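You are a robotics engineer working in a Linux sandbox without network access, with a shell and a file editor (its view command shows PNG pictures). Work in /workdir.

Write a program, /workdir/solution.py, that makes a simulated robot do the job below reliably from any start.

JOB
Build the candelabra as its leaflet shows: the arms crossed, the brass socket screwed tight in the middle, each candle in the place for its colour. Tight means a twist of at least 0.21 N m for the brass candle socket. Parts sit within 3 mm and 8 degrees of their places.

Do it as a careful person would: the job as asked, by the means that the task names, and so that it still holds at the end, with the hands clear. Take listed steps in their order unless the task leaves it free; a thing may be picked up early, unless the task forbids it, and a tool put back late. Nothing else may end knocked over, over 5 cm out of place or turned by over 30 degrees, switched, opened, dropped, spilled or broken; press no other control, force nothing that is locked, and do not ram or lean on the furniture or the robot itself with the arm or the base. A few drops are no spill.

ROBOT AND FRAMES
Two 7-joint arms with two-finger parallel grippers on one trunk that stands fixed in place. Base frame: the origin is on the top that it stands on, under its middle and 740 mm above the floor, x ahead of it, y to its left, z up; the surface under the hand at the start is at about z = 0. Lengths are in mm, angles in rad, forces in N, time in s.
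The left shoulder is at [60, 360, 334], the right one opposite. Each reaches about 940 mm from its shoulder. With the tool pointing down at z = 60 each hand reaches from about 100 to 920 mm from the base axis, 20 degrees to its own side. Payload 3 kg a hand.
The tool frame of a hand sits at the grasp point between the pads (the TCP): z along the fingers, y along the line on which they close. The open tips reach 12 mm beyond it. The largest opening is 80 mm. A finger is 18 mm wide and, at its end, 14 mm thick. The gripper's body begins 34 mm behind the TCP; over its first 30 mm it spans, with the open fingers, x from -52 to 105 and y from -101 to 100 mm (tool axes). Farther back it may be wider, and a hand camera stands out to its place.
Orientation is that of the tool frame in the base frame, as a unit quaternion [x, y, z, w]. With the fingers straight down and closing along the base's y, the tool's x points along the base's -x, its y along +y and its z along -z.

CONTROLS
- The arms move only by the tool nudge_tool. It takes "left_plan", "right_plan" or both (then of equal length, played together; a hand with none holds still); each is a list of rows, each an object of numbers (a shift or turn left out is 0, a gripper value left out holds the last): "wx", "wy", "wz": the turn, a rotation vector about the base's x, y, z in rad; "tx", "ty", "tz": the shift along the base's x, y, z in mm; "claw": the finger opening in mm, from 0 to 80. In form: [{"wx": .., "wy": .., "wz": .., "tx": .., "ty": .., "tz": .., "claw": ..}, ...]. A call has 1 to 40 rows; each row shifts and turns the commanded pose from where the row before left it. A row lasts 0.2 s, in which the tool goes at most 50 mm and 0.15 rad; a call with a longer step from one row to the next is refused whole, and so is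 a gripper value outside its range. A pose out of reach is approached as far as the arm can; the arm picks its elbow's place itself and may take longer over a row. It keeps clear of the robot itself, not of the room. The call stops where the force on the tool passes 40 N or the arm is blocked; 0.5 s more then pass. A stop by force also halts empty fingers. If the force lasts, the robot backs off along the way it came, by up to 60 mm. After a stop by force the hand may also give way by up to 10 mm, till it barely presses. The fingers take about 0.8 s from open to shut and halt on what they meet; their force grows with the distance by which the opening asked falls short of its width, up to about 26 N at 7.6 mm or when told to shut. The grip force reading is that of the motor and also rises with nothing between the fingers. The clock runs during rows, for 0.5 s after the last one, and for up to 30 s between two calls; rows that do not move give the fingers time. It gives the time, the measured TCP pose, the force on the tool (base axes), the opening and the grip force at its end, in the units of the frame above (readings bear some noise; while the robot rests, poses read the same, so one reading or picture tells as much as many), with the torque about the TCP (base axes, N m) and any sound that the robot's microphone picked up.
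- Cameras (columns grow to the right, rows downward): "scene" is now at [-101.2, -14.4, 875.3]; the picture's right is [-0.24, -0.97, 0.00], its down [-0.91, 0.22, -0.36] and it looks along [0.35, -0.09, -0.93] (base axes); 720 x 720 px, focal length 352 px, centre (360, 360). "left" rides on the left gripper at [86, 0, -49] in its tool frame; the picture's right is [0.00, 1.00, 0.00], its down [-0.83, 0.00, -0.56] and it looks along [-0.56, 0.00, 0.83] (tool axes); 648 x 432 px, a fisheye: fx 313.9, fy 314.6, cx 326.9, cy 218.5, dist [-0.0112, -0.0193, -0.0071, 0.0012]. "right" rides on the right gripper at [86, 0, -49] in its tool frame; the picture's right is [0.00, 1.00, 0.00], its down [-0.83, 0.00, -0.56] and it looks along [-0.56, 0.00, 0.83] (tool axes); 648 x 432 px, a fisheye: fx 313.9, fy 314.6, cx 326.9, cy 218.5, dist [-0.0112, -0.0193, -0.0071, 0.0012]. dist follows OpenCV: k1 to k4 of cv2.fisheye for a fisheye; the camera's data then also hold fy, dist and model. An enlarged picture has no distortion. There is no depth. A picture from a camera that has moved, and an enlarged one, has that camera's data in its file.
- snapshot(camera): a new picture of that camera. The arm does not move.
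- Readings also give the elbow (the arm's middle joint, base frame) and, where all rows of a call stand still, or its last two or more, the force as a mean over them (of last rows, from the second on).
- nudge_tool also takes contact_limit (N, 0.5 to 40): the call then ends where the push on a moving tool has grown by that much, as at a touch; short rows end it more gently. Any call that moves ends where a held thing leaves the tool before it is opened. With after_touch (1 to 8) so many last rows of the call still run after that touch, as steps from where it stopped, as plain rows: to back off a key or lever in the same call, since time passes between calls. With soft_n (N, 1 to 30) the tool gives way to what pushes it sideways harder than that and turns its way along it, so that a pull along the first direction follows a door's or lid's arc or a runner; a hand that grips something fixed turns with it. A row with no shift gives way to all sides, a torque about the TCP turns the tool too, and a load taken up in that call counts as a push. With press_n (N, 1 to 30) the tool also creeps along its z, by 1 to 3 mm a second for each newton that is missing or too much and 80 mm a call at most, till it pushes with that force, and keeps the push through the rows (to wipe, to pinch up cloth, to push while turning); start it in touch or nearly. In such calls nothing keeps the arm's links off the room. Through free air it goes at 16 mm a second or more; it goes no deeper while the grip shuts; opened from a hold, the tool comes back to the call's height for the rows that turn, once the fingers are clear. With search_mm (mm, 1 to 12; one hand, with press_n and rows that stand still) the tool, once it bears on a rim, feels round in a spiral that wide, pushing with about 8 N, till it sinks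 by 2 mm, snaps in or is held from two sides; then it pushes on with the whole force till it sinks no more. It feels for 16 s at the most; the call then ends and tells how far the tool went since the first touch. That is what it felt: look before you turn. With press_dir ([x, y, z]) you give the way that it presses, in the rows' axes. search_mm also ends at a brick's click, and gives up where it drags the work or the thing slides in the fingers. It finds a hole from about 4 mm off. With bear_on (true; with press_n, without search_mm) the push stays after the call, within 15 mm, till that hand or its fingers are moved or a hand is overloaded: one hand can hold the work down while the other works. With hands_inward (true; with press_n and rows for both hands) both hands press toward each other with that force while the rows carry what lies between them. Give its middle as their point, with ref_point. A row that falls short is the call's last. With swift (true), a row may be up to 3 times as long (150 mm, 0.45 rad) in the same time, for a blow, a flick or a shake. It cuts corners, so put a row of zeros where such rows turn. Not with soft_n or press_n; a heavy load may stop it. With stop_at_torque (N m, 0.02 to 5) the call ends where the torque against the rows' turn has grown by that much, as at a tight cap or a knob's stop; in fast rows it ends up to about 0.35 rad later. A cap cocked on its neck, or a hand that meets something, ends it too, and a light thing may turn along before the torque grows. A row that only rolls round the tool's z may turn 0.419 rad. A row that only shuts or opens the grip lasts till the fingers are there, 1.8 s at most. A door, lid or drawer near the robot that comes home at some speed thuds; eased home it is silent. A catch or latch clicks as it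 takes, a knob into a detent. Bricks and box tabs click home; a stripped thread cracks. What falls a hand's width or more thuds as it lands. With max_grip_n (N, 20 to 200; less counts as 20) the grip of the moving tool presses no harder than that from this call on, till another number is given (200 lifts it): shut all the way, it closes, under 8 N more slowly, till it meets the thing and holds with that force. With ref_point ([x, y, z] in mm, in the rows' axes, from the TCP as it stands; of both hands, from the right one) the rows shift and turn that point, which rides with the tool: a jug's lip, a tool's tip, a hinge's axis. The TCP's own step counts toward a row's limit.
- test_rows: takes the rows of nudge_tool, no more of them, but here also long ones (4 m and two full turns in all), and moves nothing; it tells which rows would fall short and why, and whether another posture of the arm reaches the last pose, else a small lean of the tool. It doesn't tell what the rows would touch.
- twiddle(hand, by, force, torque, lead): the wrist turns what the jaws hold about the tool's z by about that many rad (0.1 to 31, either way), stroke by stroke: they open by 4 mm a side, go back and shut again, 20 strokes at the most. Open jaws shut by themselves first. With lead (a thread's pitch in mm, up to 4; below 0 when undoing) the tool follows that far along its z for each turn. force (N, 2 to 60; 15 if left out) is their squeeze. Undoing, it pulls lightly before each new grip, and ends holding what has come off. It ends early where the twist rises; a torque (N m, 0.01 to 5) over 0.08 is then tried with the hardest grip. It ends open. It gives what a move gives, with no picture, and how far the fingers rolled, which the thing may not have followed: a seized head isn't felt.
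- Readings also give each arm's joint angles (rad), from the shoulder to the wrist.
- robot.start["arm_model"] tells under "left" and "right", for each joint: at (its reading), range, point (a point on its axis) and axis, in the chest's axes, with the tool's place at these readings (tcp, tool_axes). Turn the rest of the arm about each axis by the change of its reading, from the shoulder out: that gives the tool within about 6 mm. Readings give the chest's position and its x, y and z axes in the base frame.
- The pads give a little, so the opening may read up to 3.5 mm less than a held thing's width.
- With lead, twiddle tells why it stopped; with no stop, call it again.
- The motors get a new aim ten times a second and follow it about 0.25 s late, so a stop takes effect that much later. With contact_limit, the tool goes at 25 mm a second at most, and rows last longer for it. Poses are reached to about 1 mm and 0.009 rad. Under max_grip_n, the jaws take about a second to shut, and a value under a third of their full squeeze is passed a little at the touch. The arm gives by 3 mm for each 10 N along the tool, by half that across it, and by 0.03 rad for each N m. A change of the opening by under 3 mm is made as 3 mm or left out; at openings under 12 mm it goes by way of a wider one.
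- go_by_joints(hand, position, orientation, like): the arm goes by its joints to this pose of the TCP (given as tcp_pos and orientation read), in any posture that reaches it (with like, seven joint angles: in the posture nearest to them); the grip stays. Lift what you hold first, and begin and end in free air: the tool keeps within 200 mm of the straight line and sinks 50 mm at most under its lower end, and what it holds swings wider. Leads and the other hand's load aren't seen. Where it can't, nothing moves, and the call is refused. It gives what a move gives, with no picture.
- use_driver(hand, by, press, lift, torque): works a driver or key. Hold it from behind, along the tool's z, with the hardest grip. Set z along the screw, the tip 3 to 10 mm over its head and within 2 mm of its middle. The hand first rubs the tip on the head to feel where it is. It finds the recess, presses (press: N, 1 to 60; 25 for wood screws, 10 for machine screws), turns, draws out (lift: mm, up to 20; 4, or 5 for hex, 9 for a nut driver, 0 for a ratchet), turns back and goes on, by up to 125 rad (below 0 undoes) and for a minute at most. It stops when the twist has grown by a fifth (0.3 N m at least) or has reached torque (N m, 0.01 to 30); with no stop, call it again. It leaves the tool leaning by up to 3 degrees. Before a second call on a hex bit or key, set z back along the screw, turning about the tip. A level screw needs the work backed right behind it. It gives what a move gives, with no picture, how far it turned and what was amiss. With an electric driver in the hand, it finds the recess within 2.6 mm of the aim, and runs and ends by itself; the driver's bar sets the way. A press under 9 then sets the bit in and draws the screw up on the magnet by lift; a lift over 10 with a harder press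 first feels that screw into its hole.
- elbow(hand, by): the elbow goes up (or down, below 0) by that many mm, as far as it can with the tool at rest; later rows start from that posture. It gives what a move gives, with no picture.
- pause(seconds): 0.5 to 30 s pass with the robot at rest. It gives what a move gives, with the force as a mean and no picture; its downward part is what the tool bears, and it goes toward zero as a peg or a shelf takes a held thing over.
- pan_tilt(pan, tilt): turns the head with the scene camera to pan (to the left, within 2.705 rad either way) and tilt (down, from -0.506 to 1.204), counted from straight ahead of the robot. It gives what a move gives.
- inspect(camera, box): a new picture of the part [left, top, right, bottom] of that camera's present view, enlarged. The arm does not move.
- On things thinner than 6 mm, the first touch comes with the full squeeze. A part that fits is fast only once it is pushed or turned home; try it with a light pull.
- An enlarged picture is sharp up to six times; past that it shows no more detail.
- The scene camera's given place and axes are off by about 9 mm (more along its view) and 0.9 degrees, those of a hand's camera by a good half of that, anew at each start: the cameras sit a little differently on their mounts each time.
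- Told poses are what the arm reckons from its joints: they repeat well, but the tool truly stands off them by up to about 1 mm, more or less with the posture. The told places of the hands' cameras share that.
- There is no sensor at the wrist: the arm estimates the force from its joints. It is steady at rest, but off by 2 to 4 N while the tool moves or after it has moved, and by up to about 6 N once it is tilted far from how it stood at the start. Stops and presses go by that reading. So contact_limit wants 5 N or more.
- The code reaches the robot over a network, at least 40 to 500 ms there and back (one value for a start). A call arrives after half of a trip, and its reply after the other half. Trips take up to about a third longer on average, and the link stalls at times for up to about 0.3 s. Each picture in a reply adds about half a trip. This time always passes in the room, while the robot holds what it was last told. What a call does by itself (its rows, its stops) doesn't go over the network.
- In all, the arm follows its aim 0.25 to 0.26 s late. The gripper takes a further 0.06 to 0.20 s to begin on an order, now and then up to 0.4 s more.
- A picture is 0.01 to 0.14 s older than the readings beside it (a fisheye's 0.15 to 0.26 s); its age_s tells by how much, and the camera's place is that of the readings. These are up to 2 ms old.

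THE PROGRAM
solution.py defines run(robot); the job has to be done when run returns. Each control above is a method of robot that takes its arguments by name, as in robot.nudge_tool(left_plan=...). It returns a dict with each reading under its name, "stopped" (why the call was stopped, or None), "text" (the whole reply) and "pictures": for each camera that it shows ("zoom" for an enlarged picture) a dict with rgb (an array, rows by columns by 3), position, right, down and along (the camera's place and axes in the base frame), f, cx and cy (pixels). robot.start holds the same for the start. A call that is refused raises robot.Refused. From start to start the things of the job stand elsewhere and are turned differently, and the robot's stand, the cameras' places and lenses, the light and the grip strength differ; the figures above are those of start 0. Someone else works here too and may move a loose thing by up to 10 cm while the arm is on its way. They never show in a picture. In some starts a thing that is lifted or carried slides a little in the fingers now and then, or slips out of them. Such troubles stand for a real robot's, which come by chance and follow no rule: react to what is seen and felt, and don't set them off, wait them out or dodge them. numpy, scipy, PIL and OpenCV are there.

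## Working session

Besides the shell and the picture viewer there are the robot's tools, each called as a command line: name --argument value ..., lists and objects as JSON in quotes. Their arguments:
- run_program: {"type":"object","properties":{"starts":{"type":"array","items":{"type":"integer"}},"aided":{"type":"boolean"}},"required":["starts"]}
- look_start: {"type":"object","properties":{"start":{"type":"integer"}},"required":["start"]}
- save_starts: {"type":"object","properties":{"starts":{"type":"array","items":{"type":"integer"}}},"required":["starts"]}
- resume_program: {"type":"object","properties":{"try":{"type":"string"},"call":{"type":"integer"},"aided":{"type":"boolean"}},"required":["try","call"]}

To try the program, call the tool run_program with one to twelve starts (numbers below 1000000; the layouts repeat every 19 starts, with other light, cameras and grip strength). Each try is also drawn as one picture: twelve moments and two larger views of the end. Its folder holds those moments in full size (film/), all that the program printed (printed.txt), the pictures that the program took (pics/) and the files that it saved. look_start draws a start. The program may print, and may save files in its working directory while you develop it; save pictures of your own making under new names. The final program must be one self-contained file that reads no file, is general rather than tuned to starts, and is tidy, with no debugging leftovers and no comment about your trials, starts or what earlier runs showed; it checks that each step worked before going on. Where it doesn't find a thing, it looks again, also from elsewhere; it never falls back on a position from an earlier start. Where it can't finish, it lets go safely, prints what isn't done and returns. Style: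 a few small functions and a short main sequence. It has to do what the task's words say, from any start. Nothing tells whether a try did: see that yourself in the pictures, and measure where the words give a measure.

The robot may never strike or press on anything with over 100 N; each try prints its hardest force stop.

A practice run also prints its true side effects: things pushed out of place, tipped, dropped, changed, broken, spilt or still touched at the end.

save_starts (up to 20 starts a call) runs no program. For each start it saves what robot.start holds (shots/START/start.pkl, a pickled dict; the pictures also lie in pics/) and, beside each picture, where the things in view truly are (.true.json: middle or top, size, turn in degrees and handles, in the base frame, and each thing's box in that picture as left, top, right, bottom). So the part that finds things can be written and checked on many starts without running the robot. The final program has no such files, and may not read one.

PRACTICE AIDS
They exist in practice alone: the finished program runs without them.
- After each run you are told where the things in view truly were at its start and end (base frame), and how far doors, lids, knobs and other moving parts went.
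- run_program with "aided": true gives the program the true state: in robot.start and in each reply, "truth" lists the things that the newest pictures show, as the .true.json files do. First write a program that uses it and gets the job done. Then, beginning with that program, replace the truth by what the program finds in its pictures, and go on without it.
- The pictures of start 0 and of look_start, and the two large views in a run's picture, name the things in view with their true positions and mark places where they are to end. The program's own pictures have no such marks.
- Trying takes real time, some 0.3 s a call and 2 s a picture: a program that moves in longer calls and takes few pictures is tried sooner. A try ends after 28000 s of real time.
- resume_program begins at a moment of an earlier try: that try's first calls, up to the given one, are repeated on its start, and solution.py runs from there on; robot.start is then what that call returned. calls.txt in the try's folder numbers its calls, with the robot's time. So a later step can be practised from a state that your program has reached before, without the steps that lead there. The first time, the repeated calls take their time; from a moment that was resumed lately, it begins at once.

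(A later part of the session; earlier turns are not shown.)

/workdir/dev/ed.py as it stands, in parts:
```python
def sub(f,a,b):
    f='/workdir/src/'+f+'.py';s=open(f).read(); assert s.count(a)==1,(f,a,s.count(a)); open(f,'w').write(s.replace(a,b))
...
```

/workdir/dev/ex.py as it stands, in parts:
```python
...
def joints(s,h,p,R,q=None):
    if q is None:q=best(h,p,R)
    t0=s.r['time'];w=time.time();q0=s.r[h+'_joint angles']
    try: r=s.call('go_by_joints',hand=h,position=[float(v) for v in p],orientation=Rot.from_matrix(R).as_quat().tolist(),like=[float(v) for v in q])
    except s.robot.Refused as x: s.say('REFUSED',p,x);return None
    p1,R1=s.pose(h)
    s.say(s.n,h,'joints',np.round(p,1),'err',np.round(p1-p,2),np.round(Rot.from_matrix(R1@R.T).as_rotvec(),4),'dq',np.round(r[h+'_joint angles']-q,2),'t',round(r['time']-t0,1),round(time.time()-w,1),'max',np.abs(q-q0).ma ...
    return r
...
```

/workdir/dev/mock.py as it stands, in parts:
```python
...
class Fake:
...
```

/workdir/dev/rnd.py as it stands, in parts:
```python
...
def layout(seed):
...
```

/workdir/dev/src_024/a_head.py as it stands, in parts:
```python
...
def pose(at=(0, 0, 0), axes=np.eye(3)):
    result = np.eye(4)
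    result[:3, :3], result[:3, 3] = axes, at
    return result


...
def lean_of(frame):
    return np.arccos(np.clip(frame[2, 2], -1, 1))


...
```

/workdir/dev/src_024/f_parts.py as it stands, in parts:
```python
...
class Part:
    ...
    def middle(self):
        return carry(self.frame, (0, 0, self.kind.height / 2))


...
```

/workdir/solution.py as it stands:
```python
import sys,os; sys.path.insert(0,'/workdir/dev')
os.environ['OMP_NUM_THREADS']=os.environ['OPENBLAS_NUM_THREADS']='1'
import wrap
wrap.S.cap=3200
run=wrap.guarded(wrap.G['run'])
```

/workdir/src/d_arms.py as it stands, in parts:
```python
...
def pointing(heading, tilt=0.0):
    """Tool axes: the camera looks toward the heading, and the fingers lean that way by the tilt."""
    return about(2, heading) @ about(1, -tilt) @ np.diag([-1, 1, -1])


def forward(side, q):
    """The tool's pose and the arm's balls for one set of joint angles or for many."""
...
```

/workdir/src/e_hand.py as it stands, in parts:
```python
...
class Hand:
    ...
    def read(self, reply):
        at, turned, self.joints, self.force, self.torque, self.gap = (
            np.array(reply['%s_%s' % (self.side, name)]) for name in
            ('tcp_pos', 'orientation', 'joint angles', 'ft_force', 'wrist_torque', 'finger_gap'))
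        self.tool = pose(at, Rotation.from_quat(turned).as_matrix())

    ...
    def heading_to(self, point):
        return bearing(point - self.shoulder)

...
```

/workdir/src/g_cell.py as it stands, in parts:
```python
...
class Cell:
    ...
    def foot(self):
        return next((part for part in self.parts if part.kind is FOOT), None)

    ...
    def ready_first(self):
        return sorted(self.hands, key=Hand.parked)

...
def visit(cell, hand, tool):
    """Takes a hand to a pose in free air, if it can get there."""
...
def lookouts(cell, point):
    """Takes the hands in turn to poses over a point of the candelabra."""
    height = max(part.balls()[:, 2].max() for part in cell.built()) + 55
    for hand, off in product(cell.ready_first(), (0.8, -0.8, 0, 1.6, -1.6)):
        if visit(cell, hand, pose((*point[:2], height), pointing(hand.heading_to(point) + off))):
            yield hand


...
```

```bash
cd /workdir; cat src/i_survey.py src/j_calibrate.py src/k_main.py
```

```text
# ---------------------------------------------------------------- finding the things

def tints(view):
    rgb = cv2.GaussianBlur(view.rgb.astype(np.float32), (0, 0), 0.8) + 3
    return rgb / rgb.sum(2, keepdims=True)


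def table_tint(view):
    pixels = view.project(grid((130, 400, 0), 10) + (270, 0, 0))
    x, y = pixels[view.shows(pixels)].astype(int).T
    return np.median(tints(view)[y, x], 0)


def stands_out(tint, table):
    return norm(tint - table, axis=-1) > 0.075


def tints_within(view, points):
    outline = hull(view.project(points)).astype(np.int32)
    return tints(view)[cv2.fillConvexPoly(np.zeros(view.rgb.shape[:2], np.uint8), outline, 1) > 0]


def hull(pixels):
    return cv2.convexHull(pixels.astype(np.float32))[:, 0]


def outline(view, kind, frame):
    return hull(view.project(carry(frame, kind.shape.edges(carry(inv(frame), view.eye))[0])))


def box_centre(points):
    return (points.min(0) + points.max(0)) / 2


def paint(mask, view, balls, value):
    for ball in balls:
        radius = ball[3] * view.pixels_per_mm(ball[:3])
        cv2.circle(mask, tuple(map(int, view.project(ball[:3]))), int(radius + 1), value, -1)


def table_top(view, bare):
    """Marks the table in a picture: the hull of the largest patch of bare table."""
    _, labels, stats, _ = cv2.connectedComponentsWithStats(cv2.erode(bare, np.ones((5, 5))))
    points = view.on_level(np.argwhere(labels == 1 + stats[1:, 4].argmax())[::3, ::-1], 0)
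    corners = np.insert(hull(points[norm(points - view.eye, axis=1) < 900, :2]), 2, 0, 1)
    border = np.linspace(corners, np.roll(corners, -1, 0), 20, axis=1).reshape(-1, 3)
    return cv2.fillPoly(np.zeros_like(bare), [view.project(border).astype(np.int32)], 1)


def blobs(cell, hand, view, stray):
    """Outlines of what stands on the table, well in view, outside the known parts.

    A stray part may also touch the table's edge or something of the room."""
    mask = stands_out(tints(view), table_tint(view)).astype(np.uint8)
    if stray:
        mask &= table_top(view, 1 - mask)
    known = cell.things()[0 if stray else len(cell.room):]
    paint(mask, view, known[known[:, 3] < FAR] + (0, 0, 0, 3), 0)
    paint(mask, view, placed(view.told @ inv(hand.camera), np.vstack([hand.load(), PALM[:13]])) + (0, 0, 0, 2), 1)
    count, labels = cv2.connectedComponents(cv2.morphologyEx(mask, cv2.MORPH_CLOSE, np.ones((3, 3))))
    for number in range(1, count):
        pixels = np.argwhere(labels == number)[:, ::-1]
        points = view.on_level(hull(pixels), 15)
        steep = unit(view.eye - box_centre(points))[2] > 0.76
        if len(pixels) > 50 and view.shows(pixels).all() and steep and cdist(points, points).max() < 380:
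            yield hull(pixels)


def stances(kind):
    """For each way in which a kind of part can rest on the table: its poses about the origin."""
    size = np.ptp(kind.balls[:, :3], axis=0).max() + kind.width
    for rest in rests(kind):
        if abs(rest[2, 2]) < 0.9:
            yaws = np.arange(0, 2 * np.pi, (5 if kind.keyed else 9) / size)
        else:
            yaws = np.arange(0, np.pi, 5 / size) if kind.keyed and kind is not FOOT else [0]
        yield [upright((0, 0, 0), yaw) @ rest for yaw in yaws]


def guesses(view, blob, kind, hidden):
    """The poses of a kind of part in which its outline is much like the blob. A share of it may be hidden."""
    rated, level, area = [], min(kind.height / 2, 30), cv2.contourArea(blob)
    middle = view.on_level(box_centre(blob), level)
    for frames in stances(kind):
        for frame in frames:
            frame = shifted(frame, middle * (1, 1, 0))
            shape = outline(view, kind, frame)
            if not 0.3 * (1 - hidden) < area / cv2.contourArea(shape) < 3.5:
                break
            common = cv2.intersectConvexConvex(blob, shape + box_centre(blob) - box_centre(shape))[0]
            rated.append((common / (area + cv2.contourArea(shape) - common),
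                          shifted(frame, middle - view.on_level(box_centre(shape), level))))
    best = max([likeness for likeness, _ in rated] + [0.5])
    return [frame for likeness, frame in rated if likeness > (best - 0.15) * (1 - hidden)]


def fit_foot(shape, frame, view, reach=35, step=1.5):
    """Finds the foot near a frame, with a camera that may sit well off its told place."""
    return fit(shape, [frame], view, grid((reach, reach, 0), step), (9, 9, 9, 0.015, 0.015, 0), blur_mm=step / 1.5, coarse=(2.5, 1.8, 1.3))


def identify(cell, hand, overview, blob, kinds, hidden):
    """Enlarges a blob and tells which part it is, if any."""
    points = overview.on_level(blob, 15)
    size = cdist(points, points).max()
    view, reach = hand.look(box_centre(points), size / 2 + 20), 10 + 0.06 * size
    tint = tints_within(view, points)
    tint = tint[stands_out(tint, table_tint(overview))]
    best, part = 0.33, None
    for kind in kinds if len(tint) else ():
        unlike = norm(np.median(tint, 0) - kind.tint)
        step = 0.6 if kind is PAN else reach / 11
        offsets = grid((reach + hidden * kind.height / 2) * np.array([1, 1, 0]), step)
        for _, frames in groupby(guesses(overview, blob, kind, hidden) if unlike < 0.13 else [], lambda frame: frame[2, 2] < -0.9):
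            frame, seen = fit_foot(BASE, next(frames), view) if kind is FOOT else fit(
                kind.shape, list(frames), view, offsets, (3, 3, 4, 0, 0, 0.1), blur_mm=0.73 * step)
            level = min(rests(kind), key=lambda rest: abs(rest - frame)[2, 2])[2, 3]
            found = Part(kind, pose(view.on_level(view.project(frame[:3, 3]), level), frame[:3, :3]))
            if seen - 2 * unlike > best and clearance(found.balls(), cell.things()) > -18:
                best, part = seen - 2 * unlike, found
    return part


def candles_in(hand, rack):
    """Finds the candles in the rack's holes and tells them by the tints at their tops."""
    view = hand.look(carry(rack.frame, (0, 0, 50)), 135)
    for x in np.arange(-2, 3) * 46:
        frame, seen = measure(TAPER, rack.frame @ pose((x, 0, 5)), view, (2, 2, 0), (1, 1, 0.5, 0, 0, 0))
        top = tints_within(view, carry(frame, np.vstack([ring(7, z)[0] for z in (65, 80)])))
        for kind in CANDLES:
            if seen > 0.24 and (norm(top - kind.tint, axis=1) < 0.06).sum() > 0.55 * len(top):
                yield Part(kind, frame)


def scan(cell, hand, kinds, stray):
    """Adds the missing parts of these kinds that the hand's camera shows. A stray one is known by a piece of it."""
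    def note(part):
        if part and part.kind in cell.missing() and all(norm(part.middle() - known.middle()) > 15 for known in cell.parts):
            cell.parts.append(part)

    view = hand.overview()
    for blob in list(blobs(cell, hand, view, stray)):
        note(identify(cell, hand, view, blob, cell.missing() if stray else kinds, 0.7 * stray))
    for rack in cell.loose(RACK):
        if set(CANDLES) & set(cell.missing()) and unit(view.eye - rack.middle())[2] > 0.76:
            for candle in candles_in(hand, rack):
                note(candle)


def vantages(cell, hands, targets):
    """Takes the hands in turn to poses from which they look down on the targets."""
    for off, hand in product(np.roll((0, -1.1, 1.1), max(cell.setbacks - 1, 0)), hands):
        for target in targets(hand):
            camera = pose(axes=pointing(hand.heading_to(target) + off, -0.35)) @ hand.camera
            if visit(cell, hand, pose(target - 460 * camera[:3, 2], camera[:3, :3]) @ inv(hand.camera)):
                yield hand


def whole_table(hand):
    return np.array([(400, 200, 0), (330, 500, 0), (180, 130, 0)]) * (1, SIDES[hand.side], 1)


def survey(cell, kinds):
    """Looks over the table till no part of these kinds is missing. A last one may have rolled up against something."""
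    stands = enumerate(islice(vantages(cell, cell.ready_first(), whole_table), 16))
    while set(kinds) & set(cell.missing()):
        count, hand = next(stands, (0, None))
        if hand is None:
            raise Setback('could not find: ' + ', '.join(kind.name for kind in cell.missing() if kind in kinds))
        scan(cell, hand, kinds, count >= 6 and len(cell.missing()) == 1)


def find_leaflet(cell):
    """Finds the leaflet, which leans toward the wall, and makes both obstacles."""
    frames = [upright(at + (480, 0, 0), yaw) for at in grid((120, 480, 0), 60) for yaw in (-0.05, 0, 0.05)]
    for hand in vantages(cell, cell.hands, whole_table):
        view = hand.overview()
        shown = [frame for frame in frames if view.shows(view.project(carry(frame, LEAFLET.lines[0][:60]))).all()]
        frame, seen = fit(LEAFLET, shown or frames, view, grid((32, 32, 0), 4), (10, 10, 1, 0, 0.02, 0.05), blur_mm=3)
        if seen > 0.7:
            face = [(14, y, -8) + share * SLANT for y in np.linspace(-198, 198, 16) for share in np.linspace(0.05, 0.97, 12)]
            wall = (frame[0, 3] + 190 + FAR, 0, 0, FAR)
            cell.room = np.vstack([TRUNK, wall, placed(frame, np.insert(face, 3, 20, 1))])
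            return
    raise Setback('could not find the leaflet')


def track_foot(cell):
    """Finds the foot anew near where it stood."""
    foot = cell.foot
    for hand in vantages(cell, cell.ready_first(), lambda hand: [foot.frame[:3, 3]]):
        frame, seen = fit_foot(BASE, foot.frame, hand.look(foot.frame[:3, 3], 190), 115, 2.2)
        if seen > 0.22:
            cell.site_ready = cell.site_ready and norm((frame - foot.frame)[:2, 3]) < 6
            return cell.put_foot(frame)
    raise Setback('could not find the foot')


def orient_stem(cell):
    """Measures how the square stem is turned."""
    foot = cell.foot
    for hand in lookouts(cell, foot.middle()):
        view = hand.look(carry(foot.frame, (0, 0, 125)), 18)
        frame, seen = measure(STEM, foot.frame, view, (2.8, 2.8, 0), (1, 1, 0.5, 0, 0, 0.1), np.arange(-0.8, 0.8, 0.1))
        if seen > 0.3:
            return cell.put_foot(frame)
    raise Setback('could not tell how the foot is turned')


def orient_arm(cell, hand, arm):
    """Measures how a seated arm is turned; the foot is taken to turn with the long one. Tells whether it was seen."""
    view = hand.look(arm.middle(), 125)
    view.cover = np.vstack([part.balls() for part in cell.built() if part is not arm])
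    frame, seen = measure(arm.kind.shape, arm.frame, view, (2.8, 2.8, 0), (1, 1, 0.5, 0, 0, 0.1), np.arange(-1.56, 1.57, 0.02), 1.4)
    if seen > 0.25 and arm.kind is LONG_ARM:
        cell.put_foot(rolled(cell.foot.frame, difference(arm.frame, frame)[5]))
    elif seen > 0.25:
        arm.frame = upright(arm.frame[:3, 3], yaw_of(frame))
    return seen > 0.25


def orient(cell):
    """Measures how the candelabra is turned."""
    arms = [arm for arm in map(cell.seated, STEPS) if arm and arm.kind.keyed]
    if not arms:
        return orient_stem(cell)
    if not any(all(orient_arm(cell, hand, arm) for arm in arms) for hand in lookouts(cell, cell.foot.middle())):
        raise Setback('could not tell how the arms are turned')
# ---------------------------------------------------------------- calibrating the cameras

def best_mount(hand, foot, sights):
    """The camera's mount and the foot's place that agree best with the sightings of the foot."""
    marks = np.array([(0, 0, 8), (0, 0, 130)])

    def misfit(x):
        errors = [x[:3] / 6, x[3:6] / 0.01, (x[6:] - foot[:2, 3]) / 20]
        for told, sighted in sights:
            seen = carry(sighted, marks)
            miss = carry(inv(told @ pose(x[:3], turn(x[3:6]))), marks + (*x[6:], 0)) - seen
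            errors.append((miss - 0.8 * unit(seen) * (miss * unit(seen)).sum(1, keepdims=True)).ravel() / 0.25)
        return np.concatenate(errors)

    x = least_squares(misfit, np.r_[difference(np.eye(4), hand.mount), foot[:2, 3]], loss='soft_l1', x_scale='jac').x
    return pose(x[:3], turn(x[3:6])), upright((*x[6:], 0), yaw_of(foot))


def calibrate(cell, hand):
    """Looks at the foot from several sides to learn how the camera sits on the hand."""
    foot, sights = cell.foot, []
    stands = [(0, 290, 0), (1.3, 180, 0), (1.2, 225, 70), (-1.2, 225, -50), (-1.3, 180, 0), (0, 180, 0),
              (0.7, 300, 0), (-0.7, 300, 0), (0.6, 190, 0), (-0.6, 190, 0), (2, 200, 0), (-2, 200, 0)]
    for tilt, (off, height, ahead) in product((0, -0.35, 0.35), stands):
        axes = pointing(hand.heading_to(foot.middle()) + off, tilt)
        if len(sights) < 6 and visit(cell, hand, pose(foot.frame[:3, 3] - axes @ (ahead, 0, height), axes)):
            view = hand.look(foot.middle(), 100)
            found, seen = fit_foot(Compound((BASE, 0), (THREAD, 0)), foot.frame, view)
            if seen < 0.3 or sights[1:] and norm((found - foot.frame)[:2, 3]) > 7:
                raise Setback('the foot is not where it was')
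            sights.append((view.told, inv(view.frame) @ found))
            hand.mount, foot.frame = best_mount(hand, foot.frame, sights)
    if len(sights) < 4:
        raise Setback('too few sights of the foot')
# ---------------------------------------------------------------- the job

def rise(cell):
    """Takes both hands up and back from where they start."""
    for hand in cell.hands:
        x, y, z = hand.aim[:3, 3]
        hand.glide(pose((min(x, 440), y, max(z, 400)), hand.aim[:3, :3]), 40)


def put_down(cell):
    if cell.held() and not set_aside(cell, cell.held()):
        raise Setback('no place to put down the ' + cell.held().kind.name)


def recover(cell):
    """Lifts the hands clear, looks where the foot is and forgets what may have moved."""
    cell.setbacks, cell.failed, cell.tried = cell.setbacks + 1, cell.failed + cell.tried, []
    for hand in cell.hands:
        hand.lift()
    if cell.foot and cell.held() is cell.foot:
        put_down(cell)
    if cell.foot:
        track_foot(cell)
    if cell.site_ready:
        orient(cell)
    if cell.setbacks > 1 or not cell.site_ready:
        put_down(cell)
    doubtful = cell.parts if cell.setbacks % 4 == 0 or cell.handled and cell.handled.kind in CANDLES else [cell.handled]
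    if not cell.held():
        cell.parts = [part for part in cell.parts if part in cell.built() or part not in doubtful]


def persist(cell, step, *arguments):
    """Does a step, and after a setback takes stock and tries again."""
    cell.setbacks, cell.failed, cell.tried = 0, [], []
    for attempt in range(12):
        try:
            if attempt:
                recover(cell)
            return step(cell, *arguments)
        except cell.troubles as setback:
            print('Setback:', setback)
    raise Setback('gave up after twelve tries')


def prepare(cell):
    rise(cell)
    persist(cell, find_leaflet)
    persist(cell, survey, [FOOT])
    for hand in reversed(cell.hands):
        persist(cell, calibrate, hand)
    persist(cell, find_leaflet)


def choose_site(cell):
    """Chooses the way of the long arm; a foot that stands too cramped is first moved."""
    for limit in (4, 6, np.inf):
        choices = [rolled(cell.foot.frame, yaw) for yaw in (0, np.pi / 2)]
        costs = [rehearse(cell, foot) for foot in choices]
        if min(costs) < limit:
            return cell.put_foot(choices[np.argmin(costs)])
        set_aside(cell, cell.foot, lambda foot: rehearse(cell, foot) < 3)
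        survey(cell, KINDS)
        orient(cell)
    raise Setback('no room for the candelabra')


def clear_for(cell, part, hands):
    """Moves a part toward where one of the hands can take it straight from above. Tells whether anything was moved."""
    moved = set_aside(cell, part, lambda frame: not hemmed_in(cell, Part(part.kind, frame), hands))
    survey(cell, KINDS)
    return moved


def make_room(cell):
    """Settles where the candelabra is to grow, and moves the parts that it would hem in."""
    if not cell.site_ready:
        if not cell.seated(STEPS[1]):
            choose_site(cell)
        for part in cell.parts:
            part.vetted = False
        cell.site_ready = True
    for _ in range(60):
        doubtful = [part for kind in KINDS[2:] for part in cell.loose(kind) if not part.vetted]
        if not doubtful or cell.held():
            return
        doubtful[0].vetted = True
        if hemmed_in(cell, doubtful[0], cell.hands):
            clear_for(cell, doubtful[0], cell.hands)


def take_stock(cell, seat):
    """Finds all the parts. One that is nowhere on the table may have dropped into its seat."""
    if not cell.site_ready:
        orient(cell)
    try:
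        survey(cell, KINDS)
    except Setback:
        if cell.missing() != [seat.kind]:
            raise
        part = Part(seat.kind, cell.place(seat))
        check_seat(cell, part, seat, seat.thread)
        cell.parts.append(part)


def fill(cell, seat):
    """Puts a part in its seat; one that lies or stands awkwardly is first stood on a free spot."""
    take_stock(cell, seat)
    if cell.seated(seat):
        return
    make_room(cell)
    for _ in range(6):
        move = plan_seating(cell, seat)
        if move:
            take(cell, move)
            return put_on(cell, move, seat)
        hands = [hand for hand in cell.hands if seat_cost(cell, hand, seat) < np.inf]
        spares = np.roll([cell.held()] if cell.held() else cell.loose(seat.kind), cell.setbacks)
        if not hands or not any(clear_for(cell, part, hands) for part in spares):
            break
    raise Setback('no way to bring the %s to its place' % seat.kind.name)


def withdraw(cell):
    """Puts down what is still held and takes the hands away."""
    for hand in cell.ready_first():
        hand.lift()
        put_down(cell)
        park(cell, hand)


def run(robot):
    cell = Cell(robot)
    try:
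        prepare(cell)
        for seat in STEPS:
            persist(cell, fill, seat)
            if seat.thread:
                persist(cell, screw, seat)
                persist(cell, orient)
    except cell.troubles as setback:
        print('Not done (%s):' % setback, ', '.join(seat.kind.name for seat in STEPS if not cell.seated(seat)))
    try:
        withdraw(cell)
    except cell.troubles as setback:
        print('The hands are not parked:', setback)
```

```bash
cd /workdir/dev; cat ed.py wrap.py inject.py rnd.py | head -330
```

```text
def sub(f,a,b):
    f='/workdir/src/'+f+'.py';s=open(f).read(); assert s.count(a)==1,(f,a,s.count(a)); open(f,'w').write(s.replace(a,b))
def cut(f,a,b,new):
    f='/workdir/src/'+f+'.py';s=open(f).read(); i=s.index(a); j=s.index(b,i) if b else len(s); open(f,'w').write(s[:i]+new+s[j:])
"""development wrapper: loads src/, logs calls and fits"""
import glob,time,pickle,os,traceback,numpy as np,cv2
np.set_printoptions(suppress=True,precision=2,linewidth=220)
G={'__name__':'sol'}
import sys,types
mod=types.ModuleType('sol');sys.modules['sol']=mod;G=mod.__dict__
for f in sorted(glob.glob('/workdir/src/*.py')): exec(compile(open(f).read(),f,'exec'),G)
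S=types.SimpleNamespace(n=0,t=0,out=None,t0=time.time(),views=0,fits=[])
def say(*a):
    if S.out is None: S.out=open('log.txt','w')
    print('%4d %6.1f|'%(S.n,S.t),*a,file=S.out,flush=True)
class Robot:
    def __init__(s,robot): s.r=robot;s.start=robot.start;s.Refused=robot.Refused
    def __getattr__(s,name):
        def call(**k):
            if S.t>S.cap: raise Capped()
            side=k.get('hand') or next((h for h in('left','right') if h+'_plan' in k),None) or getattr(s,'last')
            s.__dict__['last']=side
            d={a:(np.round(b,2).tolist() if isinstance(b,(list,float)) else b) for a,b in k.items() if not a.endswith('_plan') and a not in('hand','orientation','like')}
            if side and side+'_plan' in k:
                P=k[side+'_plan'];d['rows']=len(P);d['by']=np.array([sum(r.get(c,0) for r in P) for c in('tx','ty','tz','wx','wy','wz')])
                if any('claw' in r for r in P): d['claw']=[round(r['claw'],1) for r in P if 'claw' in r][-1]
            try: r=getattr(s.r,name)(**k)
            except s.r.Refused as e: S.n+=1;say(name,side,d,'REFUSED',e);raise
            S.n+=1;S.t=r.get('time',S.t)
            for p in (r.get('pictures') or {}).values(): p['n']=S.n
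            extra=[l for l in r['text'].split('\n') if l and not l.startswith(('left_','right_','chest','head','time','left joints allow','right joints allow'))]
            if name=='test_rows':
                if 'no clear posture' in r['text']: say('oracle no',side[0],d['by'])
                return r
            extra=[l for l in extra if not (r['stopped'] and l in str(r['stopped']))]
            if name in('inspect','snapshot') or name=='pause' and k['seconds']<1: return r
            if 'time' in r and side: say(name[:5],side[0],' '.join('%s=%s'%kv for kv in d.items()),'->',r[side+'_tcp_pos'],'F',r[side+'_ft_force'],'T',r[side+'_wrist_torque'],'gap',r[side+'_finger_gap'],r[side+'_finger_force'],
                ('q %s'%np.array(r[side+'_joint angles'])) if name in('go_by_joints','twiddle') else '',('STOPPED '+str(r['stopped']).replace('the force on the tool changed by as much as was asked; the commanded pose now lies on the row\'s line, as far along as the tool got','contact')) if r['stopped'] else '',' / '.join(extra))
            else: say(name,side,d,' / '.join(extra)[:300])
            return r
        return call
    last=None
V=G['View'];init=V.__init__
def vinit(s,p,m): init(s,p,m);s.n=p.get('n',0);s.picture=p
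V.__init__=vinit
def draw(view,shape,frame,name):
    im=view.rgb.copy()
    for u in G['model_edges'](shape,frame,view)[2]: cv2.circle(im,(int(u[0]*16),int(u[1]*16)),20,(0,255,0),-1,cv2.LINE_AA,4)
    cv2.putText(im,'%d %s'%(view.n,name),(5,28),0,.9,(255,255,0),2);os.makedirs('ov',exist_ok=True);S.views+=1
    cv2.imwrite('ov/%04d_%d.jpg'%(view.n,S.views),im[...,::-1])
def describe(T): return '%s yaw %.3f lean %.3f'%(T[:3,3],G['yaw_of'](T),G['lean_of'](T))
def keep(tag,view,**k):
    p={a:b for a,b in view.picture.items() if a!='rgb'};p['jpg']=cv2.imencode('.jpg',view.rgb,[1,95,cv2.IMWRITE_JPEG_SAMPLING_FACTOR,cv2.IMWRITE_JPEG_SAMPLING_FACTOR_444])[1]
    with open('log.pkl','ab') as f: pickle.dump(dict(tag=tag,pic=p,frame=view.frame,cover=view.cover,**k),f)
class Capped(Exception): pass
S.cap=2200;S.setbacks=0
def guarded(main):
    def run(robot):
        try: main(Robot(robot))
        except Exception: say(traceback.format_exc());print(traceback.format_exc()[-150:])
        finally: print('sim %d setbacks %d'%(S.t,S.setbacks));say('real',round(time.time()-S.t0),'cpu',round(time.process_time()))
    return run
def trace():
    fit0,refine0=G['fit'],G['refine'];depth=[0]
    names={id(v.shape):k for k,v in G.items() if isinstance(v,G['Kind'])}
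    def caller():
        f=sys._getframe(2)
        while f.f_code.co_name in('measure','<listcomp>','<genexpr>'): f=f.f_back
        return f.f_code.co_name
    def fit(shape,frames,view,*a,**k):
        depth[0]+=1;T,s=fit0(shape,frames,view,*a,**k);depth[0]-=1;c=caller();name=names.get(id(shape),'peg');S.best=max(S.best,s) if c=='identify' else 0
        if c not in QUIET:
            say('   fit',c,name,'pic',view.n,describe(T),'moved',T[:3,3]-frames[0][:3,3],'seen %.2f'%s);draw(view,shape,T,'%s %s %.2f'%(c,name,s));keep(c,view,name=name,T=T,guess=frames[0],seen=s)
        return T,s
    def refine(shape,frame,views,*a,**k):
        T,s=refine0(shape,frame,views,*a,**k)
        if not depth[0]:
            c=caller();name=names.get(id(shape),'peg')
            if c not in QUIET: say('   refine',c,name,describe(T),'moved',T[:3,3]-frame[:3,3],'seen %.2f'%s);draw(views[-1],shape,T,'%s %s %.2f'%(c,name,s));keep(c+'_near',views[-1],name=name,T=T,guess=frame,seen=s)
        return T,s
    G['fit'],G['refine']=fit,refine
QUIET={'identify'}
def _identify(cell,hand,overview,blob,kinds,hidden,f=G['identify']):
    p=f(cell,hand,overview,blob,kinds,hidden)
    say('   blob',overview.on_level(G['box_centre'](blob),15)[:2],hidden,p and (p.kind.name,describe(p.frame),'%.2f'%S.best));S.best=0;return p
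G['identify']=_identify;S.best=0
import builtins
def _print(*a):
    say('PRINT',*a)
    if a[0].startswith('Setback'): S.setbacks+=1
    else: builtins.print(' '.join(map(str,a))[:110])
G['print']=_print
trace()

def checkpoint(cell,tag=''):
    os.makedirs('ck',exist_ok=True);names={v:k for k,v in G.items() if isinstance(v,G['Kind'])}
    st=dict(n=S.n,tag=tag,room=cell.room,parts=[(names[p.kind],p.frame,G['STEPS'].index(p.seat) if p.seat else None) for p in cell.parts],
      hands=[dict(mount=h.mount,aim=h.aim,lens=h.lens,camera=h.camera,hold=h.hold,part=None if h.part is None else cell.parts.index(h.part)) for h in cell.hands])
    for h in st['hands']: h['lens']={**h['lens'],'rgb':np.broadcast_to(np.uint8(0),(432,648,3))[:,:,:0].copy()}
    pickle.dump(st,open('ck/%d.pkl'%S.n,'wb'));say('CHECKPOINT',S.n,tag)
def restore(robot,run,n):
    st=pickle.load(open(glob.glob('/workdir/runs/%s*/ck/%d.pkl'%(run,n))[0],'rb'));S.n=st['n']
    start=dict(robot.start)
    if 'left_tcp_pos' not in start: start=robot.r.pause(seconds=.5);S.n+=1
    robot.start={**start,'pictures':{s:h['lens'] for s,h in zip(G['SIDES'],st['hands'])}}
    cell=G['Cell'](robot);cell.room=st['room'];cell.parts=[G['Part'](G[k],f,None if s is None else G['STEPS'][s]) for k,f,s in st['parts']]
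    for h,d in zip(cell.hands,st['hands']):
        h.__dict__.update(d);h.part=None if d['part'] is None else cell.parts[d['part']]
    return cell

def traced(name,text):
    f=G[name]
    def g(*a,**k):
        say(name.upper(),text(*a,**k));return f(*a,**k)
    G[name]=g
traced('fill',lambda cell,seat:'%d %s'%(G['STEPS'].index(seat),seat.kind.name))
traced('slide',lambda cell,m,o:'%s %s cost %.1f at %s -> %s'%(m.hand.side,m.part.kind.name,m.cost,m.part.frame[:2,3],m.goal[:3,3]));traced('topple',lambda cell,part:part.kind.name)
def _rc(cell,f=G['recover']):
    checkpoint(cell,'recover');f(cell)
G['recover']=_rc
traced('screw',lambda *a:'');traced('recover',lambda *a:'');traced('withdraw',lambda *a:'')
traced('set_aside',lambda cell,part,*a:'%s %s'%(part.kind.name,describe(part.frame)))
traced('take',lambda cell,m:'%s %s cost %.1f at %s -> %s'%(m.hand.side,m.part.kind.name,m.cost,m.part.frame[:2,3],m.goal[:3,3]))
def _mr(cell,f=G['make_room']):
    if not cell.site_ready: checkpoint(cell,'surveyed')
    f(cell)
G['make_room']=_mr
def _re(cell,foot,f=G['rehearse']):
    c=f(cell,foot);say('   rehearse',describe(foot),'%.2f'%c);return c
G['rehearse']=_re
"""practice only: lets parts fall on purpose to exercise the recovery"""
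import numpy as np,wrap
from wrap import say,G
def install(K,p=.25,first=0,tries=6):
    rng=np.random.default_rng(K);take0=G['take'];state=dict(step=0,n=0)
    fill0=G['fill']
    def fill(cell,seat): state['step']=G['STEPS'].index(seat);return fill0(cell,seat)
    G['fill']=fill
    def take(cell,move):
        hand=move.hand;part=move.part
        if hand.part or cell.setbacks or part.kind is G['FOOT'] or state['step']<first or rng.random()>p: return take0(cell,move)
        span=None
        if rng.random()<.4:
            G['seize'](cell,move);hand.glide(G['raised'](hand.aim,33),12);how='lift'
            if part.kind not in G['CANDLES']: hand.glide(hand.aim@G['pose'](axes=G['about'](1,rng.uniform(-.45,.45))))
            hand.part=None;hand.jaws(hand.span+12)
        else:
            take0(cell,move);way=G['find_way'](cell,hand,move.put)
            u=rng.uniform(.15,.95)*(len(way)-1);n=int(u);q=way[n]+(u-n)*(way[n+1]-way[n]);hand.hover=0
            for i in range(n): hand.swing(way[i],way[i+1])
            hand.swing(way[n],q);a=G['forward'](hand.side,q)[0];b=G['forward'](hand.side,way[n+1])[0]
            d=G['difference'](a,G['forward'](hand.side,q+.05*(way[n+1]-q))[0])*20
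            d*=min(1,50/max(np.linalg.norm(d[:3]),1),.3/max(np.linalg.norm(d[3:]),.01))/3
            hand.part=None;rows=[G['row'](d) for _ in range(3)];rows[0]['claw']=float(hand.span+12);hand.nudge(rows);hand.aim=hand.tool;how='way'
        say('INJECT',how,part.kind.name,hand.tool[:3,3]);raise G['Setback']('injected')
    G['take']=take
    def persist(cell,step,*arguments):
        cell.setbacks,cell.failed,cell.tried=0,[],[]
        for attempt in range(tries):
            try:
                if attempt: G['recover'](cell)
                return step(cell,*arguments)
            except cell.troubles as s: G['print']('Setback:',s)
        raise G['Setback']('gave up')
    G['persist']=persist
"""dry runs on made-up layouts: python rnd.py first last"""
import mock
from mock import *
CK=pickle.load(open('layouts.pkl','rb'))
def layout(seed):
    rng=np.random.default_rng(seed);k=seed%19;base=CK[k];parts=[];K=lambda n:getattr(mock,n)
    rack=next(f for n,f,s in base['parts'] if n=='RACK')
    parts=[(n,f,None) for n,f,s in base['parts'] if n=='RACK' or K(n) in CANDLES]
    ys=[f[1,3] for n,f,s in base['parts']];lo,hi=min(min(ys)-40,-450),max(max(ys)+40,400)
    room=base['room'][base['room'][:,3]<FAR];room=room[room[:,2]-room[:,3]<60]
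    for n in ['FOOT','LONG_ARM','SHORT_ARM','LONG_BEAD','ROUND_BEAD','COLLAR','BRASS_SOCKET']+['PAN']*5+['SILVER_SOCKET']*4:
        pool=[f for st in CK.values() for m,f,s in st['parts'] if m==n]
        for _ in range(2000):
            f=shifted(pool[rng.integers(len(pool))],np.r_[rng.uniform(-35,35,2),0])
            if rng.random()<.6: f=rolled(f,rng.uniform(0,6.28))
            b=placed(f,K(n).balls)*(1,1,0,1)
            if clearance(b,np.vstack([placed(g,K(m).balls) for m,g,_ in parts])*(1,1,0,1))>14 and clearance(b,room*(1,1,0,1))>3 and lo<b[:,1].min() and b[:,1].max()<hi and b[:,0].min()>-15 and b[:,0].max()<base['room'][:,0].max()-FAR-70:
                parts.append((n,f,None));break
        else: raise RuntimeError(n)
    return dict(room=base['room'],parts=parts)
if __name__=='__main__':
    for seed in map(int,sys.argv[1:]):
        mock.ST=layout(seed);mock.LOG=[];mock.OLD=0
        print('==',seed);r=Fake(seed);t=time.process_time();run(r)
        print('  ',' '.join(mock.LOG));print('   END %d placed %d sim %d s, cpu %d s'%(seed,len(mock.LOG),r.t,time.process_time()-t),'hits',*[h for h in r.hits if h[1]!='jump'][:4],sep='\n      ')
```

```bash
cd /workdir/dev; python - <<'E'
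from ed import *
sub('g_cell','''    for hand, off in product(cell.ready_first(), (0.8, -0.8, 0, 1.6, -1.6)):
        if visit(cell, hand, pose((*point[:2], height), pointing(hand.heading_to(point) + off))):
            yield hand
''','''    for aside, hand, off in product((0, 30, -30), cell.ready_first(), (0.8, -0.8, 0, 1.6, -1.6, 2.2, -2.2)):
        if visit(cell, hand, pose((*point[:2], height), pointing(hand.heading_to(point) + off)) @ pose((aside, 0, 0))):
            yield hand
''')
sub('i_survey','for hand in lookouts(cell, foot.middle()):','for hand in islice(lookouts(cell, foot.middle()), 6):')
sub('i_survey','for hand in lookouts(cell, cell.foot.middle())):','for hand in islice(lookouts(cell, cell.foot.middle()), 6)):')
E
cat > build.sh <<'E'
#!/bin/sh
cat /workdir/src/*.py | python -c "
import sys,re
s=sys.stdin.read()
s=re.sub(r'\n+(# -{20,})',r'\n\n\n\1',s)
open('/workdir/solution.py','w').write(s.rstrip()+'\n')"
python -m py_compile /workdir/solution.py && wc /workdir/solution.py
E
chmod +x build.sh; cp ../solution.py devsol.py; cat mock.py
echo 35 3 | xargs -n1 -P 2 -I{} true; printf '35\n3\n' | xargs -P 2 -I{} sh -c 'OMP_NUM_THREADS=1 timeout 500 python -u rnd.py {} > rnd/{}.txt 2>&1'; cat rnd/35.txt rnd/3.txt
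```

```text
"""kinematic dry run: python mock.py run_dir ..."""
import glob,sys,pickle,numpy as np
np.set_printoptions(suppress=True,precision=2,linewidth=170)
for f in sorted(glob.glob('/workdir/src/*.py')): exec(compile(open(f).read(),f,'exec'),globals())
import time,json,builtins
class Refused(Exception): pass
CORE=np.vstack([chain((0,-77.3,-54),(0,77.3,-54),17,13),[(76.5,0,-68.4,18)],chain((-33.9,-7,-51.7),(-33.9,7,-51.7),10,2)])
class Fake:
    Refused=Refused
    def __init__(s,k):
        s.start=pickle.load(open('/workdir/shots/%d/start.pkl'%(k%19),'rb'));s.t=0;s.n=0;s.oracle=0;s.hits=[];s.turned=0
        s.q={h:np.array(s.start[h+'_joint angles']) for h in SIDES};s.gap={h:80. for h in SIDES}
        s.tool={h:pose(s.start[h+'_tcp_pos'],Rotation.from_quat(s.start[h+'_orientation']).as_matrix()) for h in SIDES}
    def reply(s,stopped=None):
        s.n+=1;r=dict(stopped=stopped,text='')
        for h in SIDES: r.update({h+'_tcp_pos':s.tool[h][:3,3],h+'_orientation':Rotation.from_matrix(s.tool[h][:3,:3]).as_quat(),h+'_joint angles':s.q[h],h+'_ft_force':[0,0,0],h+'_wrist_torque':[0,0,0],h+'_finger_gap':s.gap[h]})
        return r
    def check(s,h,tool,q,what):
        c=s.cell;hand=next(x for x in c.hands if x.side==h)
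        body=np.vstack([forward(h,q)[1],placed(tool,PALM)])
        g=clearance(body,np.vstack([TABLE,c.things(hand.part,c.handled),c.other(hand).body()]))
        if g<0: s.hits.append((s.n,what,round(float(g)),tool[:3,3].round(),[p.kind.name for p in c.parts if clearance(body,p.balls())<0],int(clearance(body[:,None],np.vstack([TABLE,c.things(hand.part,c.handled),c.other(hand).body()])).argmin())))
    def go_by_joints(s,hand,position,orientation,like):
        like=np.array(like)
        for q in np.linspace(s.q[hand],like,8): s.check(hand,forward(hand,q)[0],q,'joints')
        s.t+=1.8+abs(like-s.q[hand]).max()*.9;s.q[hand]=like;s.tool[hand]=pose(position,Rotation.from_quat(orientation).as_matrix());return s.reply()
    def nudge_tool(s,left_plan=None,right_plan=None,**k):
        h='left' if left_plan else 'right';T=s.tool[h];stop=None
        for r in left_plan or right_plan:
            d=np.array([r.get(c,0) for c in('tx','ty','tz','wx','wy','wz')]);assert norm(d[:3])<=50 and norm(d[3:])<=.15,d
            T=pose(T[:3,3]+d[:3],turn(d[3:])@T[:3,:3]);s.t+=.2
            if 'claw' in r: s.gap[h]=r['claw'] or s.gripped(h);s.t+=.7
            if 'stop_at_torque' in k:
                s.turned-=d[5]
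                if s.turned>25: stop='torque';break
        qs=inverse(h,T)
        if not len(qs): s.hits.append((s.n,'unreachable',0))
        else:
            q=posture(h,T,np.vstack([TABLE,TRUNK]),s.q[h])[0]
            if q is None or abs(q-s.q[h]).max()>1 and 'stop_at_torque' not in k and abs(yaw_of(T@inv(s.tool[h])))<.3: s.hits.append((s.n,'jump',s.q[h].round(2),None if q is None else q.round(2)));q=qs[abs(qs-s.q[h]).max(1).argmin()]
            s.q[h]=q
        s.tool[h]=T;s.check(h,T,s.q[h],'nudge');s.t+=1;return s.reply(stop)
    def gripped(s,h):
        p=s.cell.handled;return (p.kind.height if abs(p.frame[:3,2]@s.tool[h][:3,1])>.7 else p.kind.width)-1
    def pause(s,seconds): s.t+=seconds+.5;return s.reply()
    def test_rows(s,left_plan=None,right_plan=None):
        s.oracle+=1;s.t+=.3;h='left' if left_plan else 'right';r=(left_plan or right_plan)[0];d=np.array([r[c] for c in('tx','ty','tz','wx','wy','wz')])
        T=s.tool[h];T=pose(T[:3,3]+d[:3],turn(d[3:])@T[:3,:3]);B=placed(T,CORE);B=B[B[:,2]<330]
        bad=len(B) and (cdist(B[:,:2],[(63.2,353.7),(63.2,-353.7)])-B[:,3:]).min()<107.8
        return dict(text='no clear posture' if bad else '')
def locate(cell,hand,part): pass
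def measure_peg(cell,hand,seat,yaw): hand.robot.t+=6;return upright(cell.place(seat)[:3,3],yaw)
def sighted(hand,kind,place): return place
def orient(cell):
    if not next(lookouts(cell,cell.foot.middle()),None): raise Setback('no lookout')
def track_foot(cell):
    if not next(vantages(cell,cell.ready_first(),lambda hand:[cell.foot.frame[:3,3]]),None): raise Setback('no vantage')
def survey(cell,kinds): cell.parts+=[p for p in cell.all if p not in cell.parts]
def prepare(cell):
    r=cell.hands[0].robot;r.cell=cell;rise(cell);cell.room=ST['room'];cell.all=[Part(globals()[n],f) for n,f,s in ST['parts']];survey(cell,0)
    n=ST['room'][:,3].argmax();cell.room=np.vstack([TRUNK,ST['room'][n]+(8+7*OLD,0,0,0),ST['room'][n+1:]])
_sa=set_aside
def set_aside(cell,part,*a):
    was=part.frame[:2,3];ok=_sa(cell,part,*a);print('  aside',part.kind.name,was.round(),'->',part.frame[:2,3].round(),'lies' if part.lies() else '','' if ok else 'FAILED');return ok
_tr=travel
def travel(cell,hand,q,goal=None):
    try: _tr(cell,hand,q,goal)
    except Setback: print('  travel failed',sys._getframe(1).f_code.co_name,hand.side,hand.tool[:3,3],hand.joints,q);raise
_dr=slide
def slide(cell,m,o): print("  drag",m.part.kind.name,m.part.frame[:2,3].round(),"->",m.goal[:2,3].round(),round(m.cost,1));_dr(cell,m,o);m.part.frame=m.goal;m.part.vetted=False
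def tighten(hand): return .3 if hand.robot.turned>25 else 0
_re=rehearse
def rehearse(cell,foot):
    c=_re(cell,foot);print('  rehearse',foot[:2,3].round(),round(yaw_of(foot),2),round(c,2));return c
_po=put_on
def put_on(cell,move,seat): _po(cell,move,seat);LOG.append('%s%.1f'%(move.hand.side[0],move.cost))
_ps=plan_stroke
def plan_stroke(cell,socket):
    m=_ps(cell,socket);print('  stroke',m and (m.hand.side,round(difference(socket.frame,m.goal)[5],2),round(m.cost,1)));return m
if __name__=='__main__':
    for a in sys.argv[1:]:
        k=int(a.split('start')[1]);paths=sorted(glob.glob('/workdir/runs/%s/ck/*.pkl'%a),key=lambda p:int(p.split('/')[-1][:-4]))
        ST=pickle.load(open(paths[-1] if a.startswith('012') else paths[0],'rb'));LOG=[];OLD=a<'016'
        print('==',a);r=Fake(k);t=time.process_time();run(r)
        print('  ',' '.join(LOG));print('   sim %d s, calls %d, oracle %d, cpu %d s'%(r.t,r.n,r.oracle,time.process_time()-t),'hits',*[h for h in r.hits if h[1]!='jump'][:8],sep='\n      ')
== 35
  rehearse [142. -73.] 0.23 inf
  rehearse [142. -73.] 1.81 inf
  rehearse [290.   0.] 0.0 1.36
  aside foot [142. -73.] -> [290.   0.]  
  rehearse [290.   0.] 0.52 1.13
  rehearse [290.   0.] 2.09 1.23
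  aside round bead [386. 366.] -> [570. 400.]  
  aside drip pan [ 183. -249.] -> [ 350. -220.]  
  aside brass socket [522.  81.] -> [539.  22.] lies 
  aside brass socket [539.  22.] -> [530.  20.]  
  aside silver socket [362. -98.] -> [570.  80.]  
  aside silver socket [ 313. -113.] -> [ 410. -180.]  
  stroke ('right', np.float64(-2.88), np.float64(4.6))
   l0.2 l3.6 l0.5 r1.0 r1.9 r0.4 r0.3 l1.1 l0.9 r3.6 r5.4 r0.7 l1.0 r1.3 l1.1 l1.6 r0.9 l1.5 l0.8 l1.0
   END 35 placed 20 sim 1191 s, cpu 49 s
      hits
== 3
  rehearse [ 140. -105.] -1.44 inf
  rehearse [ 140. -105.] 0.14 inf
  rehearse [ 270. -140.] 0.0 1.28
  aside foot [ 140. -105.] -> [ 270. -140.]  
  rehearse [ 270. -140.] -2.62 2.31
  rehearse [ 270. -140.] -1.05 0.98xargs: warning: options --max-args and --replace/-I/-i are mutually exclusive, ignoring previous --max-args value
```

```bash
cd /workdir/dev; cat > t60.py <<'E'
import sys,rnd,mock,time
from mock import *
seed=int(sys.argv[1]);mock.ST=rnd.layout(seed);mock.LOG=[];mock.OLD=0
for n,f,s in mock.ST['parts']: print(n,f[:3,3].round(),round(lean_of(f),1),end='; ')
print()
def timed(name):
    f=getattr(mock,name)
    def g(*a,**k):
        t=time.process_time();r=f(*a,**k);d=time.process_time()-t
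        if d>float(sys.argv[2]): print('   T',name,round(d,1),[x.kind.name for x in a if isinstance(x,Part)],r is not None and r is not False)
        return r
    setattr(mock,name,g)
for n in 'plan_towing plan_setting_aside plan_seating cheapest find_way plan_sliding'.split(): timed(n)
r=Fake(seed);run(r)
E
OMP_NUM_THREADS=1 timeout 200 python -u t60.py 3 0.7 2>&1 | cut -c1-900 | head -60
```

```text
RACK [459. 306.   0.] 0.0; ORANGE [463. 214.   5.] 0.0; CREAM [461. 260.   5.] 0.0; RED [459. 306.   5.] 0.0; ORANGE [457. 352.   5.] 0.0; CREAM [455. 398.   5.] 0.0; FOOT [ 140. -105.    0.] 0.0; LONG_ARM [322. 224.   0.] 0.0; SHORT_ARM [ 52. 175.  -0.] 0.0; LONG_BEAD [383. -78.   0.] 0.0; ROUND_BEAD [-7. 76.  0.] 0.0; COLLAR [534. 274.   0.] 0.0; BRASS_SOCKET [577. 254.  15.] 1.6; PAN [497.  72.   0.] 0.0; PAN [ 427. -389.    0.] 0.0; PAN [ 186. -229.    0.] 0.0; PAN [ 129. -257.    0.] 0.0; PAN [ 319. -377.    0.] 0.0; SILVER_SOCKET [ 394. -285.    0.] 0.0; SILVER_SOCKET [442.   2.   0.] 0.0; SILVER_SOCKET [ 439. -309.    0.] 0.0; SILVER_SOCKET [ 396. -194.    0.] 0.0; 
  rehearse [ 140. -105.] -1.44 inf
  rehearse [ 140. -105.] 0.14 inf
  rehearse [ 270. -140.] 0.0 1.28
   T plan_setting_aside 4.5 ['foot'] True
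  aside foot [ 140. -105.] -> [ 270. -140.]  
  rehearse [ 270. -140.] -2.62 2.31
  rehearse [ 270. -140.] -1.05 0.98
   T find_way 20.2 [] False
   T find_way 20.0 [] False
   T find_way 28.7 [] False
   T find_way 32.1 [] False
   T find_way 9.0 [] False
   T find_way 27.5 [] False
   T find_way 6.2 [] False
```

```bash
cd /workdir/dev; cat > t61.py <<'E'
import sys,rnd,mock,time
from mock import *
seed=int(sys.argv[1]);mock.ST=rnd.layout(seed);mock.LOG=[];mock.OLD=0
fw=mock.find_way
def g(cell,hand,q,after=None):
    t=time.process_time();r=fw(cell,hand,q,after);d=time.process_time()-t
    if d>1.5:
        T=forward(hand.side,q)[0]
        print('   T',round(d,1),hand.side,after and after.part.kind.name,hand.joints.round(1),'->',q.round(2),T[:3,3].round(),T[:3,2].round(1),r is not None,sys._getframe(2).f_code.co_name)
    return r
mock.find_way=g
r=Fake(seed);run(r)
E
OMP_NUM_THREADS=1 timeout 150 python -u t61.py 3 2>&1 | cut -c1-300 | tail -8
```

```text
  rehearse [ 270. -140.] -2.62 2.31
  rehearse [ 270. -140.] -1.05 0.98
   T 20.1 right None [-1.  -0.5  0.   2.4  0.   0.3  0. ] -> [ 2.4   0.71 -0.54  1.98 -0.07  1.35 -0.49] [-9. 77. 67.] [ 0.6 -0.6 -0.6] False plan_setting_aside
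   T 18.7 right None [-1.  -0.5  0.   2.4  0.   0.3  0. ] -> [ 2.41  0.78 -0.63  1.89  0.14  1.47 -0.45] [-9. 78. 67.] [ 0.4 -0.7 -0.6] False plan_setting_aside
   T 26.1 left None [-1.  -0.5  0.   2.4  0.   0.3  0. ] -> [ 0.11 -0.55  2.4   2.73  2.21 -0.15 -0.43] [-8. 77. 68.] [ 0.3 -0.3 -0.9] False plan_setting_aside
   T 29.7 left None [-1.  -0.5  0.   2.4  0.   0.3  0. ] -> [ 0.37 -0.66  2.17  2.78  2.42  0.06 -0.83] [-8. 77. 68.] [ 0.2 -0.4 -0.9] False plan_setting_aside
   T 8.4 right None [-1.  -0.5  0.   2.4  0.   0.3  0. ] -> [ 2.46  0.89 -0.78  1.84  0.39  1.59 -0.43] [-8. 78. 67.] [ 0.2 -0.8 -0.6] False plan_setting_aside
   T 25.9 left None [-1.  -0.5  0.   2.4  0.   0.3  0. ] -> [ 0.57 -0.97  1.94  2.77 -2.4   0.02  0.91] [-9. 78. 67.] [ 0.4 -0.7 -0.6] False plan_setting_aside
```

```bash
cd /workdir/dev; cat > t62.py <<'E'
import sys,rnd,mock,time
from mock import *
dj=mock.dijkstra;N=[0];OK=[];BAD=[]
def d2(*a,**k): N[0]+=1;return dj(*a,**k)
mock.dijkstra=d2
sh=mock.shortest
def s2(stops,tolls,room,margin):
    N[0]=0;r=sh(stops,tolls,room,margin);(BAD if r is None else OK).append((N[0],margin));return r
mock.shortest=s2
mock.print=lambda *a,**k:None
for seed in map(int,sys.argv[1:]):
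    mock.ST=rnd.layout(seed);mock.LOG=[];mock.OLD=0;OK.clear();BAD.clear()
    run(Fake(seed));print(seed,len(mock.LOG),'ok',sorted(OK)[-6:],'bad',sorted(BAD)[-4:],len(BAD),flush=True)
E
(OMP_NUM_THREADS=1 timeout 500 python -u t62.py 0 1 2 4 5 6 7 8 > o1.txt 2>&1 &  OMP_NUM_THREADS=1 timeout 500 python -u t62.py 9 10 11 12 13 14 15 16 > o2.txt 2>&1; wait); cat o1.txt o2.txt
```

```text
0 20 ok [(35, 20), (39, 20), (39, 20), (54, 20), (61, 20), (62, 20)] bad [] 0
1 20 ok [(26, 20), (26, 20), (28, 20), (28, 20), (79, 20), (85, 20)] bad [] 0
2 20 ok [(67, 20), (67, 20), (79, 20), (80, 20), (82, 20), (139, 20)] bad [] 0
4 20 ok [(29, 20), (29, 20), (33, 20), (38, 20), (76, 20), (77, 20)] bad [(154, 20)] 1
5 20 ok [(54, 20), (60, 20), (61, 20), (94, 20), (113, 15), (157, 15)] bad [(35, 20), (36, 20), (36, 20)] 3
6 20 ok [(67, 20), (67, 20), (72, 20), (84, 20), (110, 20), (161, 20)] bad [] 0
9 20 ok [(102, 20), (103, 20), (107, 20), (112, 20), (128, 20), (139, 20)] bad [] 0
10 20 ok [(59, 20), (77, 20), (78, 20), (110, 20), (113, 20), (119, 20)] bad [] 0
11 20 ok [(16, 20), (58, 20), (59, 20), (61, 20), (63, 20), (64, 20)] bad [] 0
12 20 ok [(37, 20), (44, 20), (47, 20), (55, 20), (56, 20), (58, 20)] bad [] 0
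13 20 ok [(28, 20), (32, 20), (32, 20), (36, 20), (52, 20), (52, 20)] bad [] 0
14 20 ok [(34, 20), (45, 15), (58, 15), (75, 20), (75, 20), (148, 20)] bad [(30, 20), (31, 20), (33, 20), (172, 20)] 4
15 20 ok [(79, 20), (84, 20), (84, 20), (84, 20), (85, 20), (258, 15)] bad [(97, 20)] 1
16 20 ok [(16, 20), (17, 20), (22, 20), (22, 20), (29, 20), (29, 20)] bad [] 0
```

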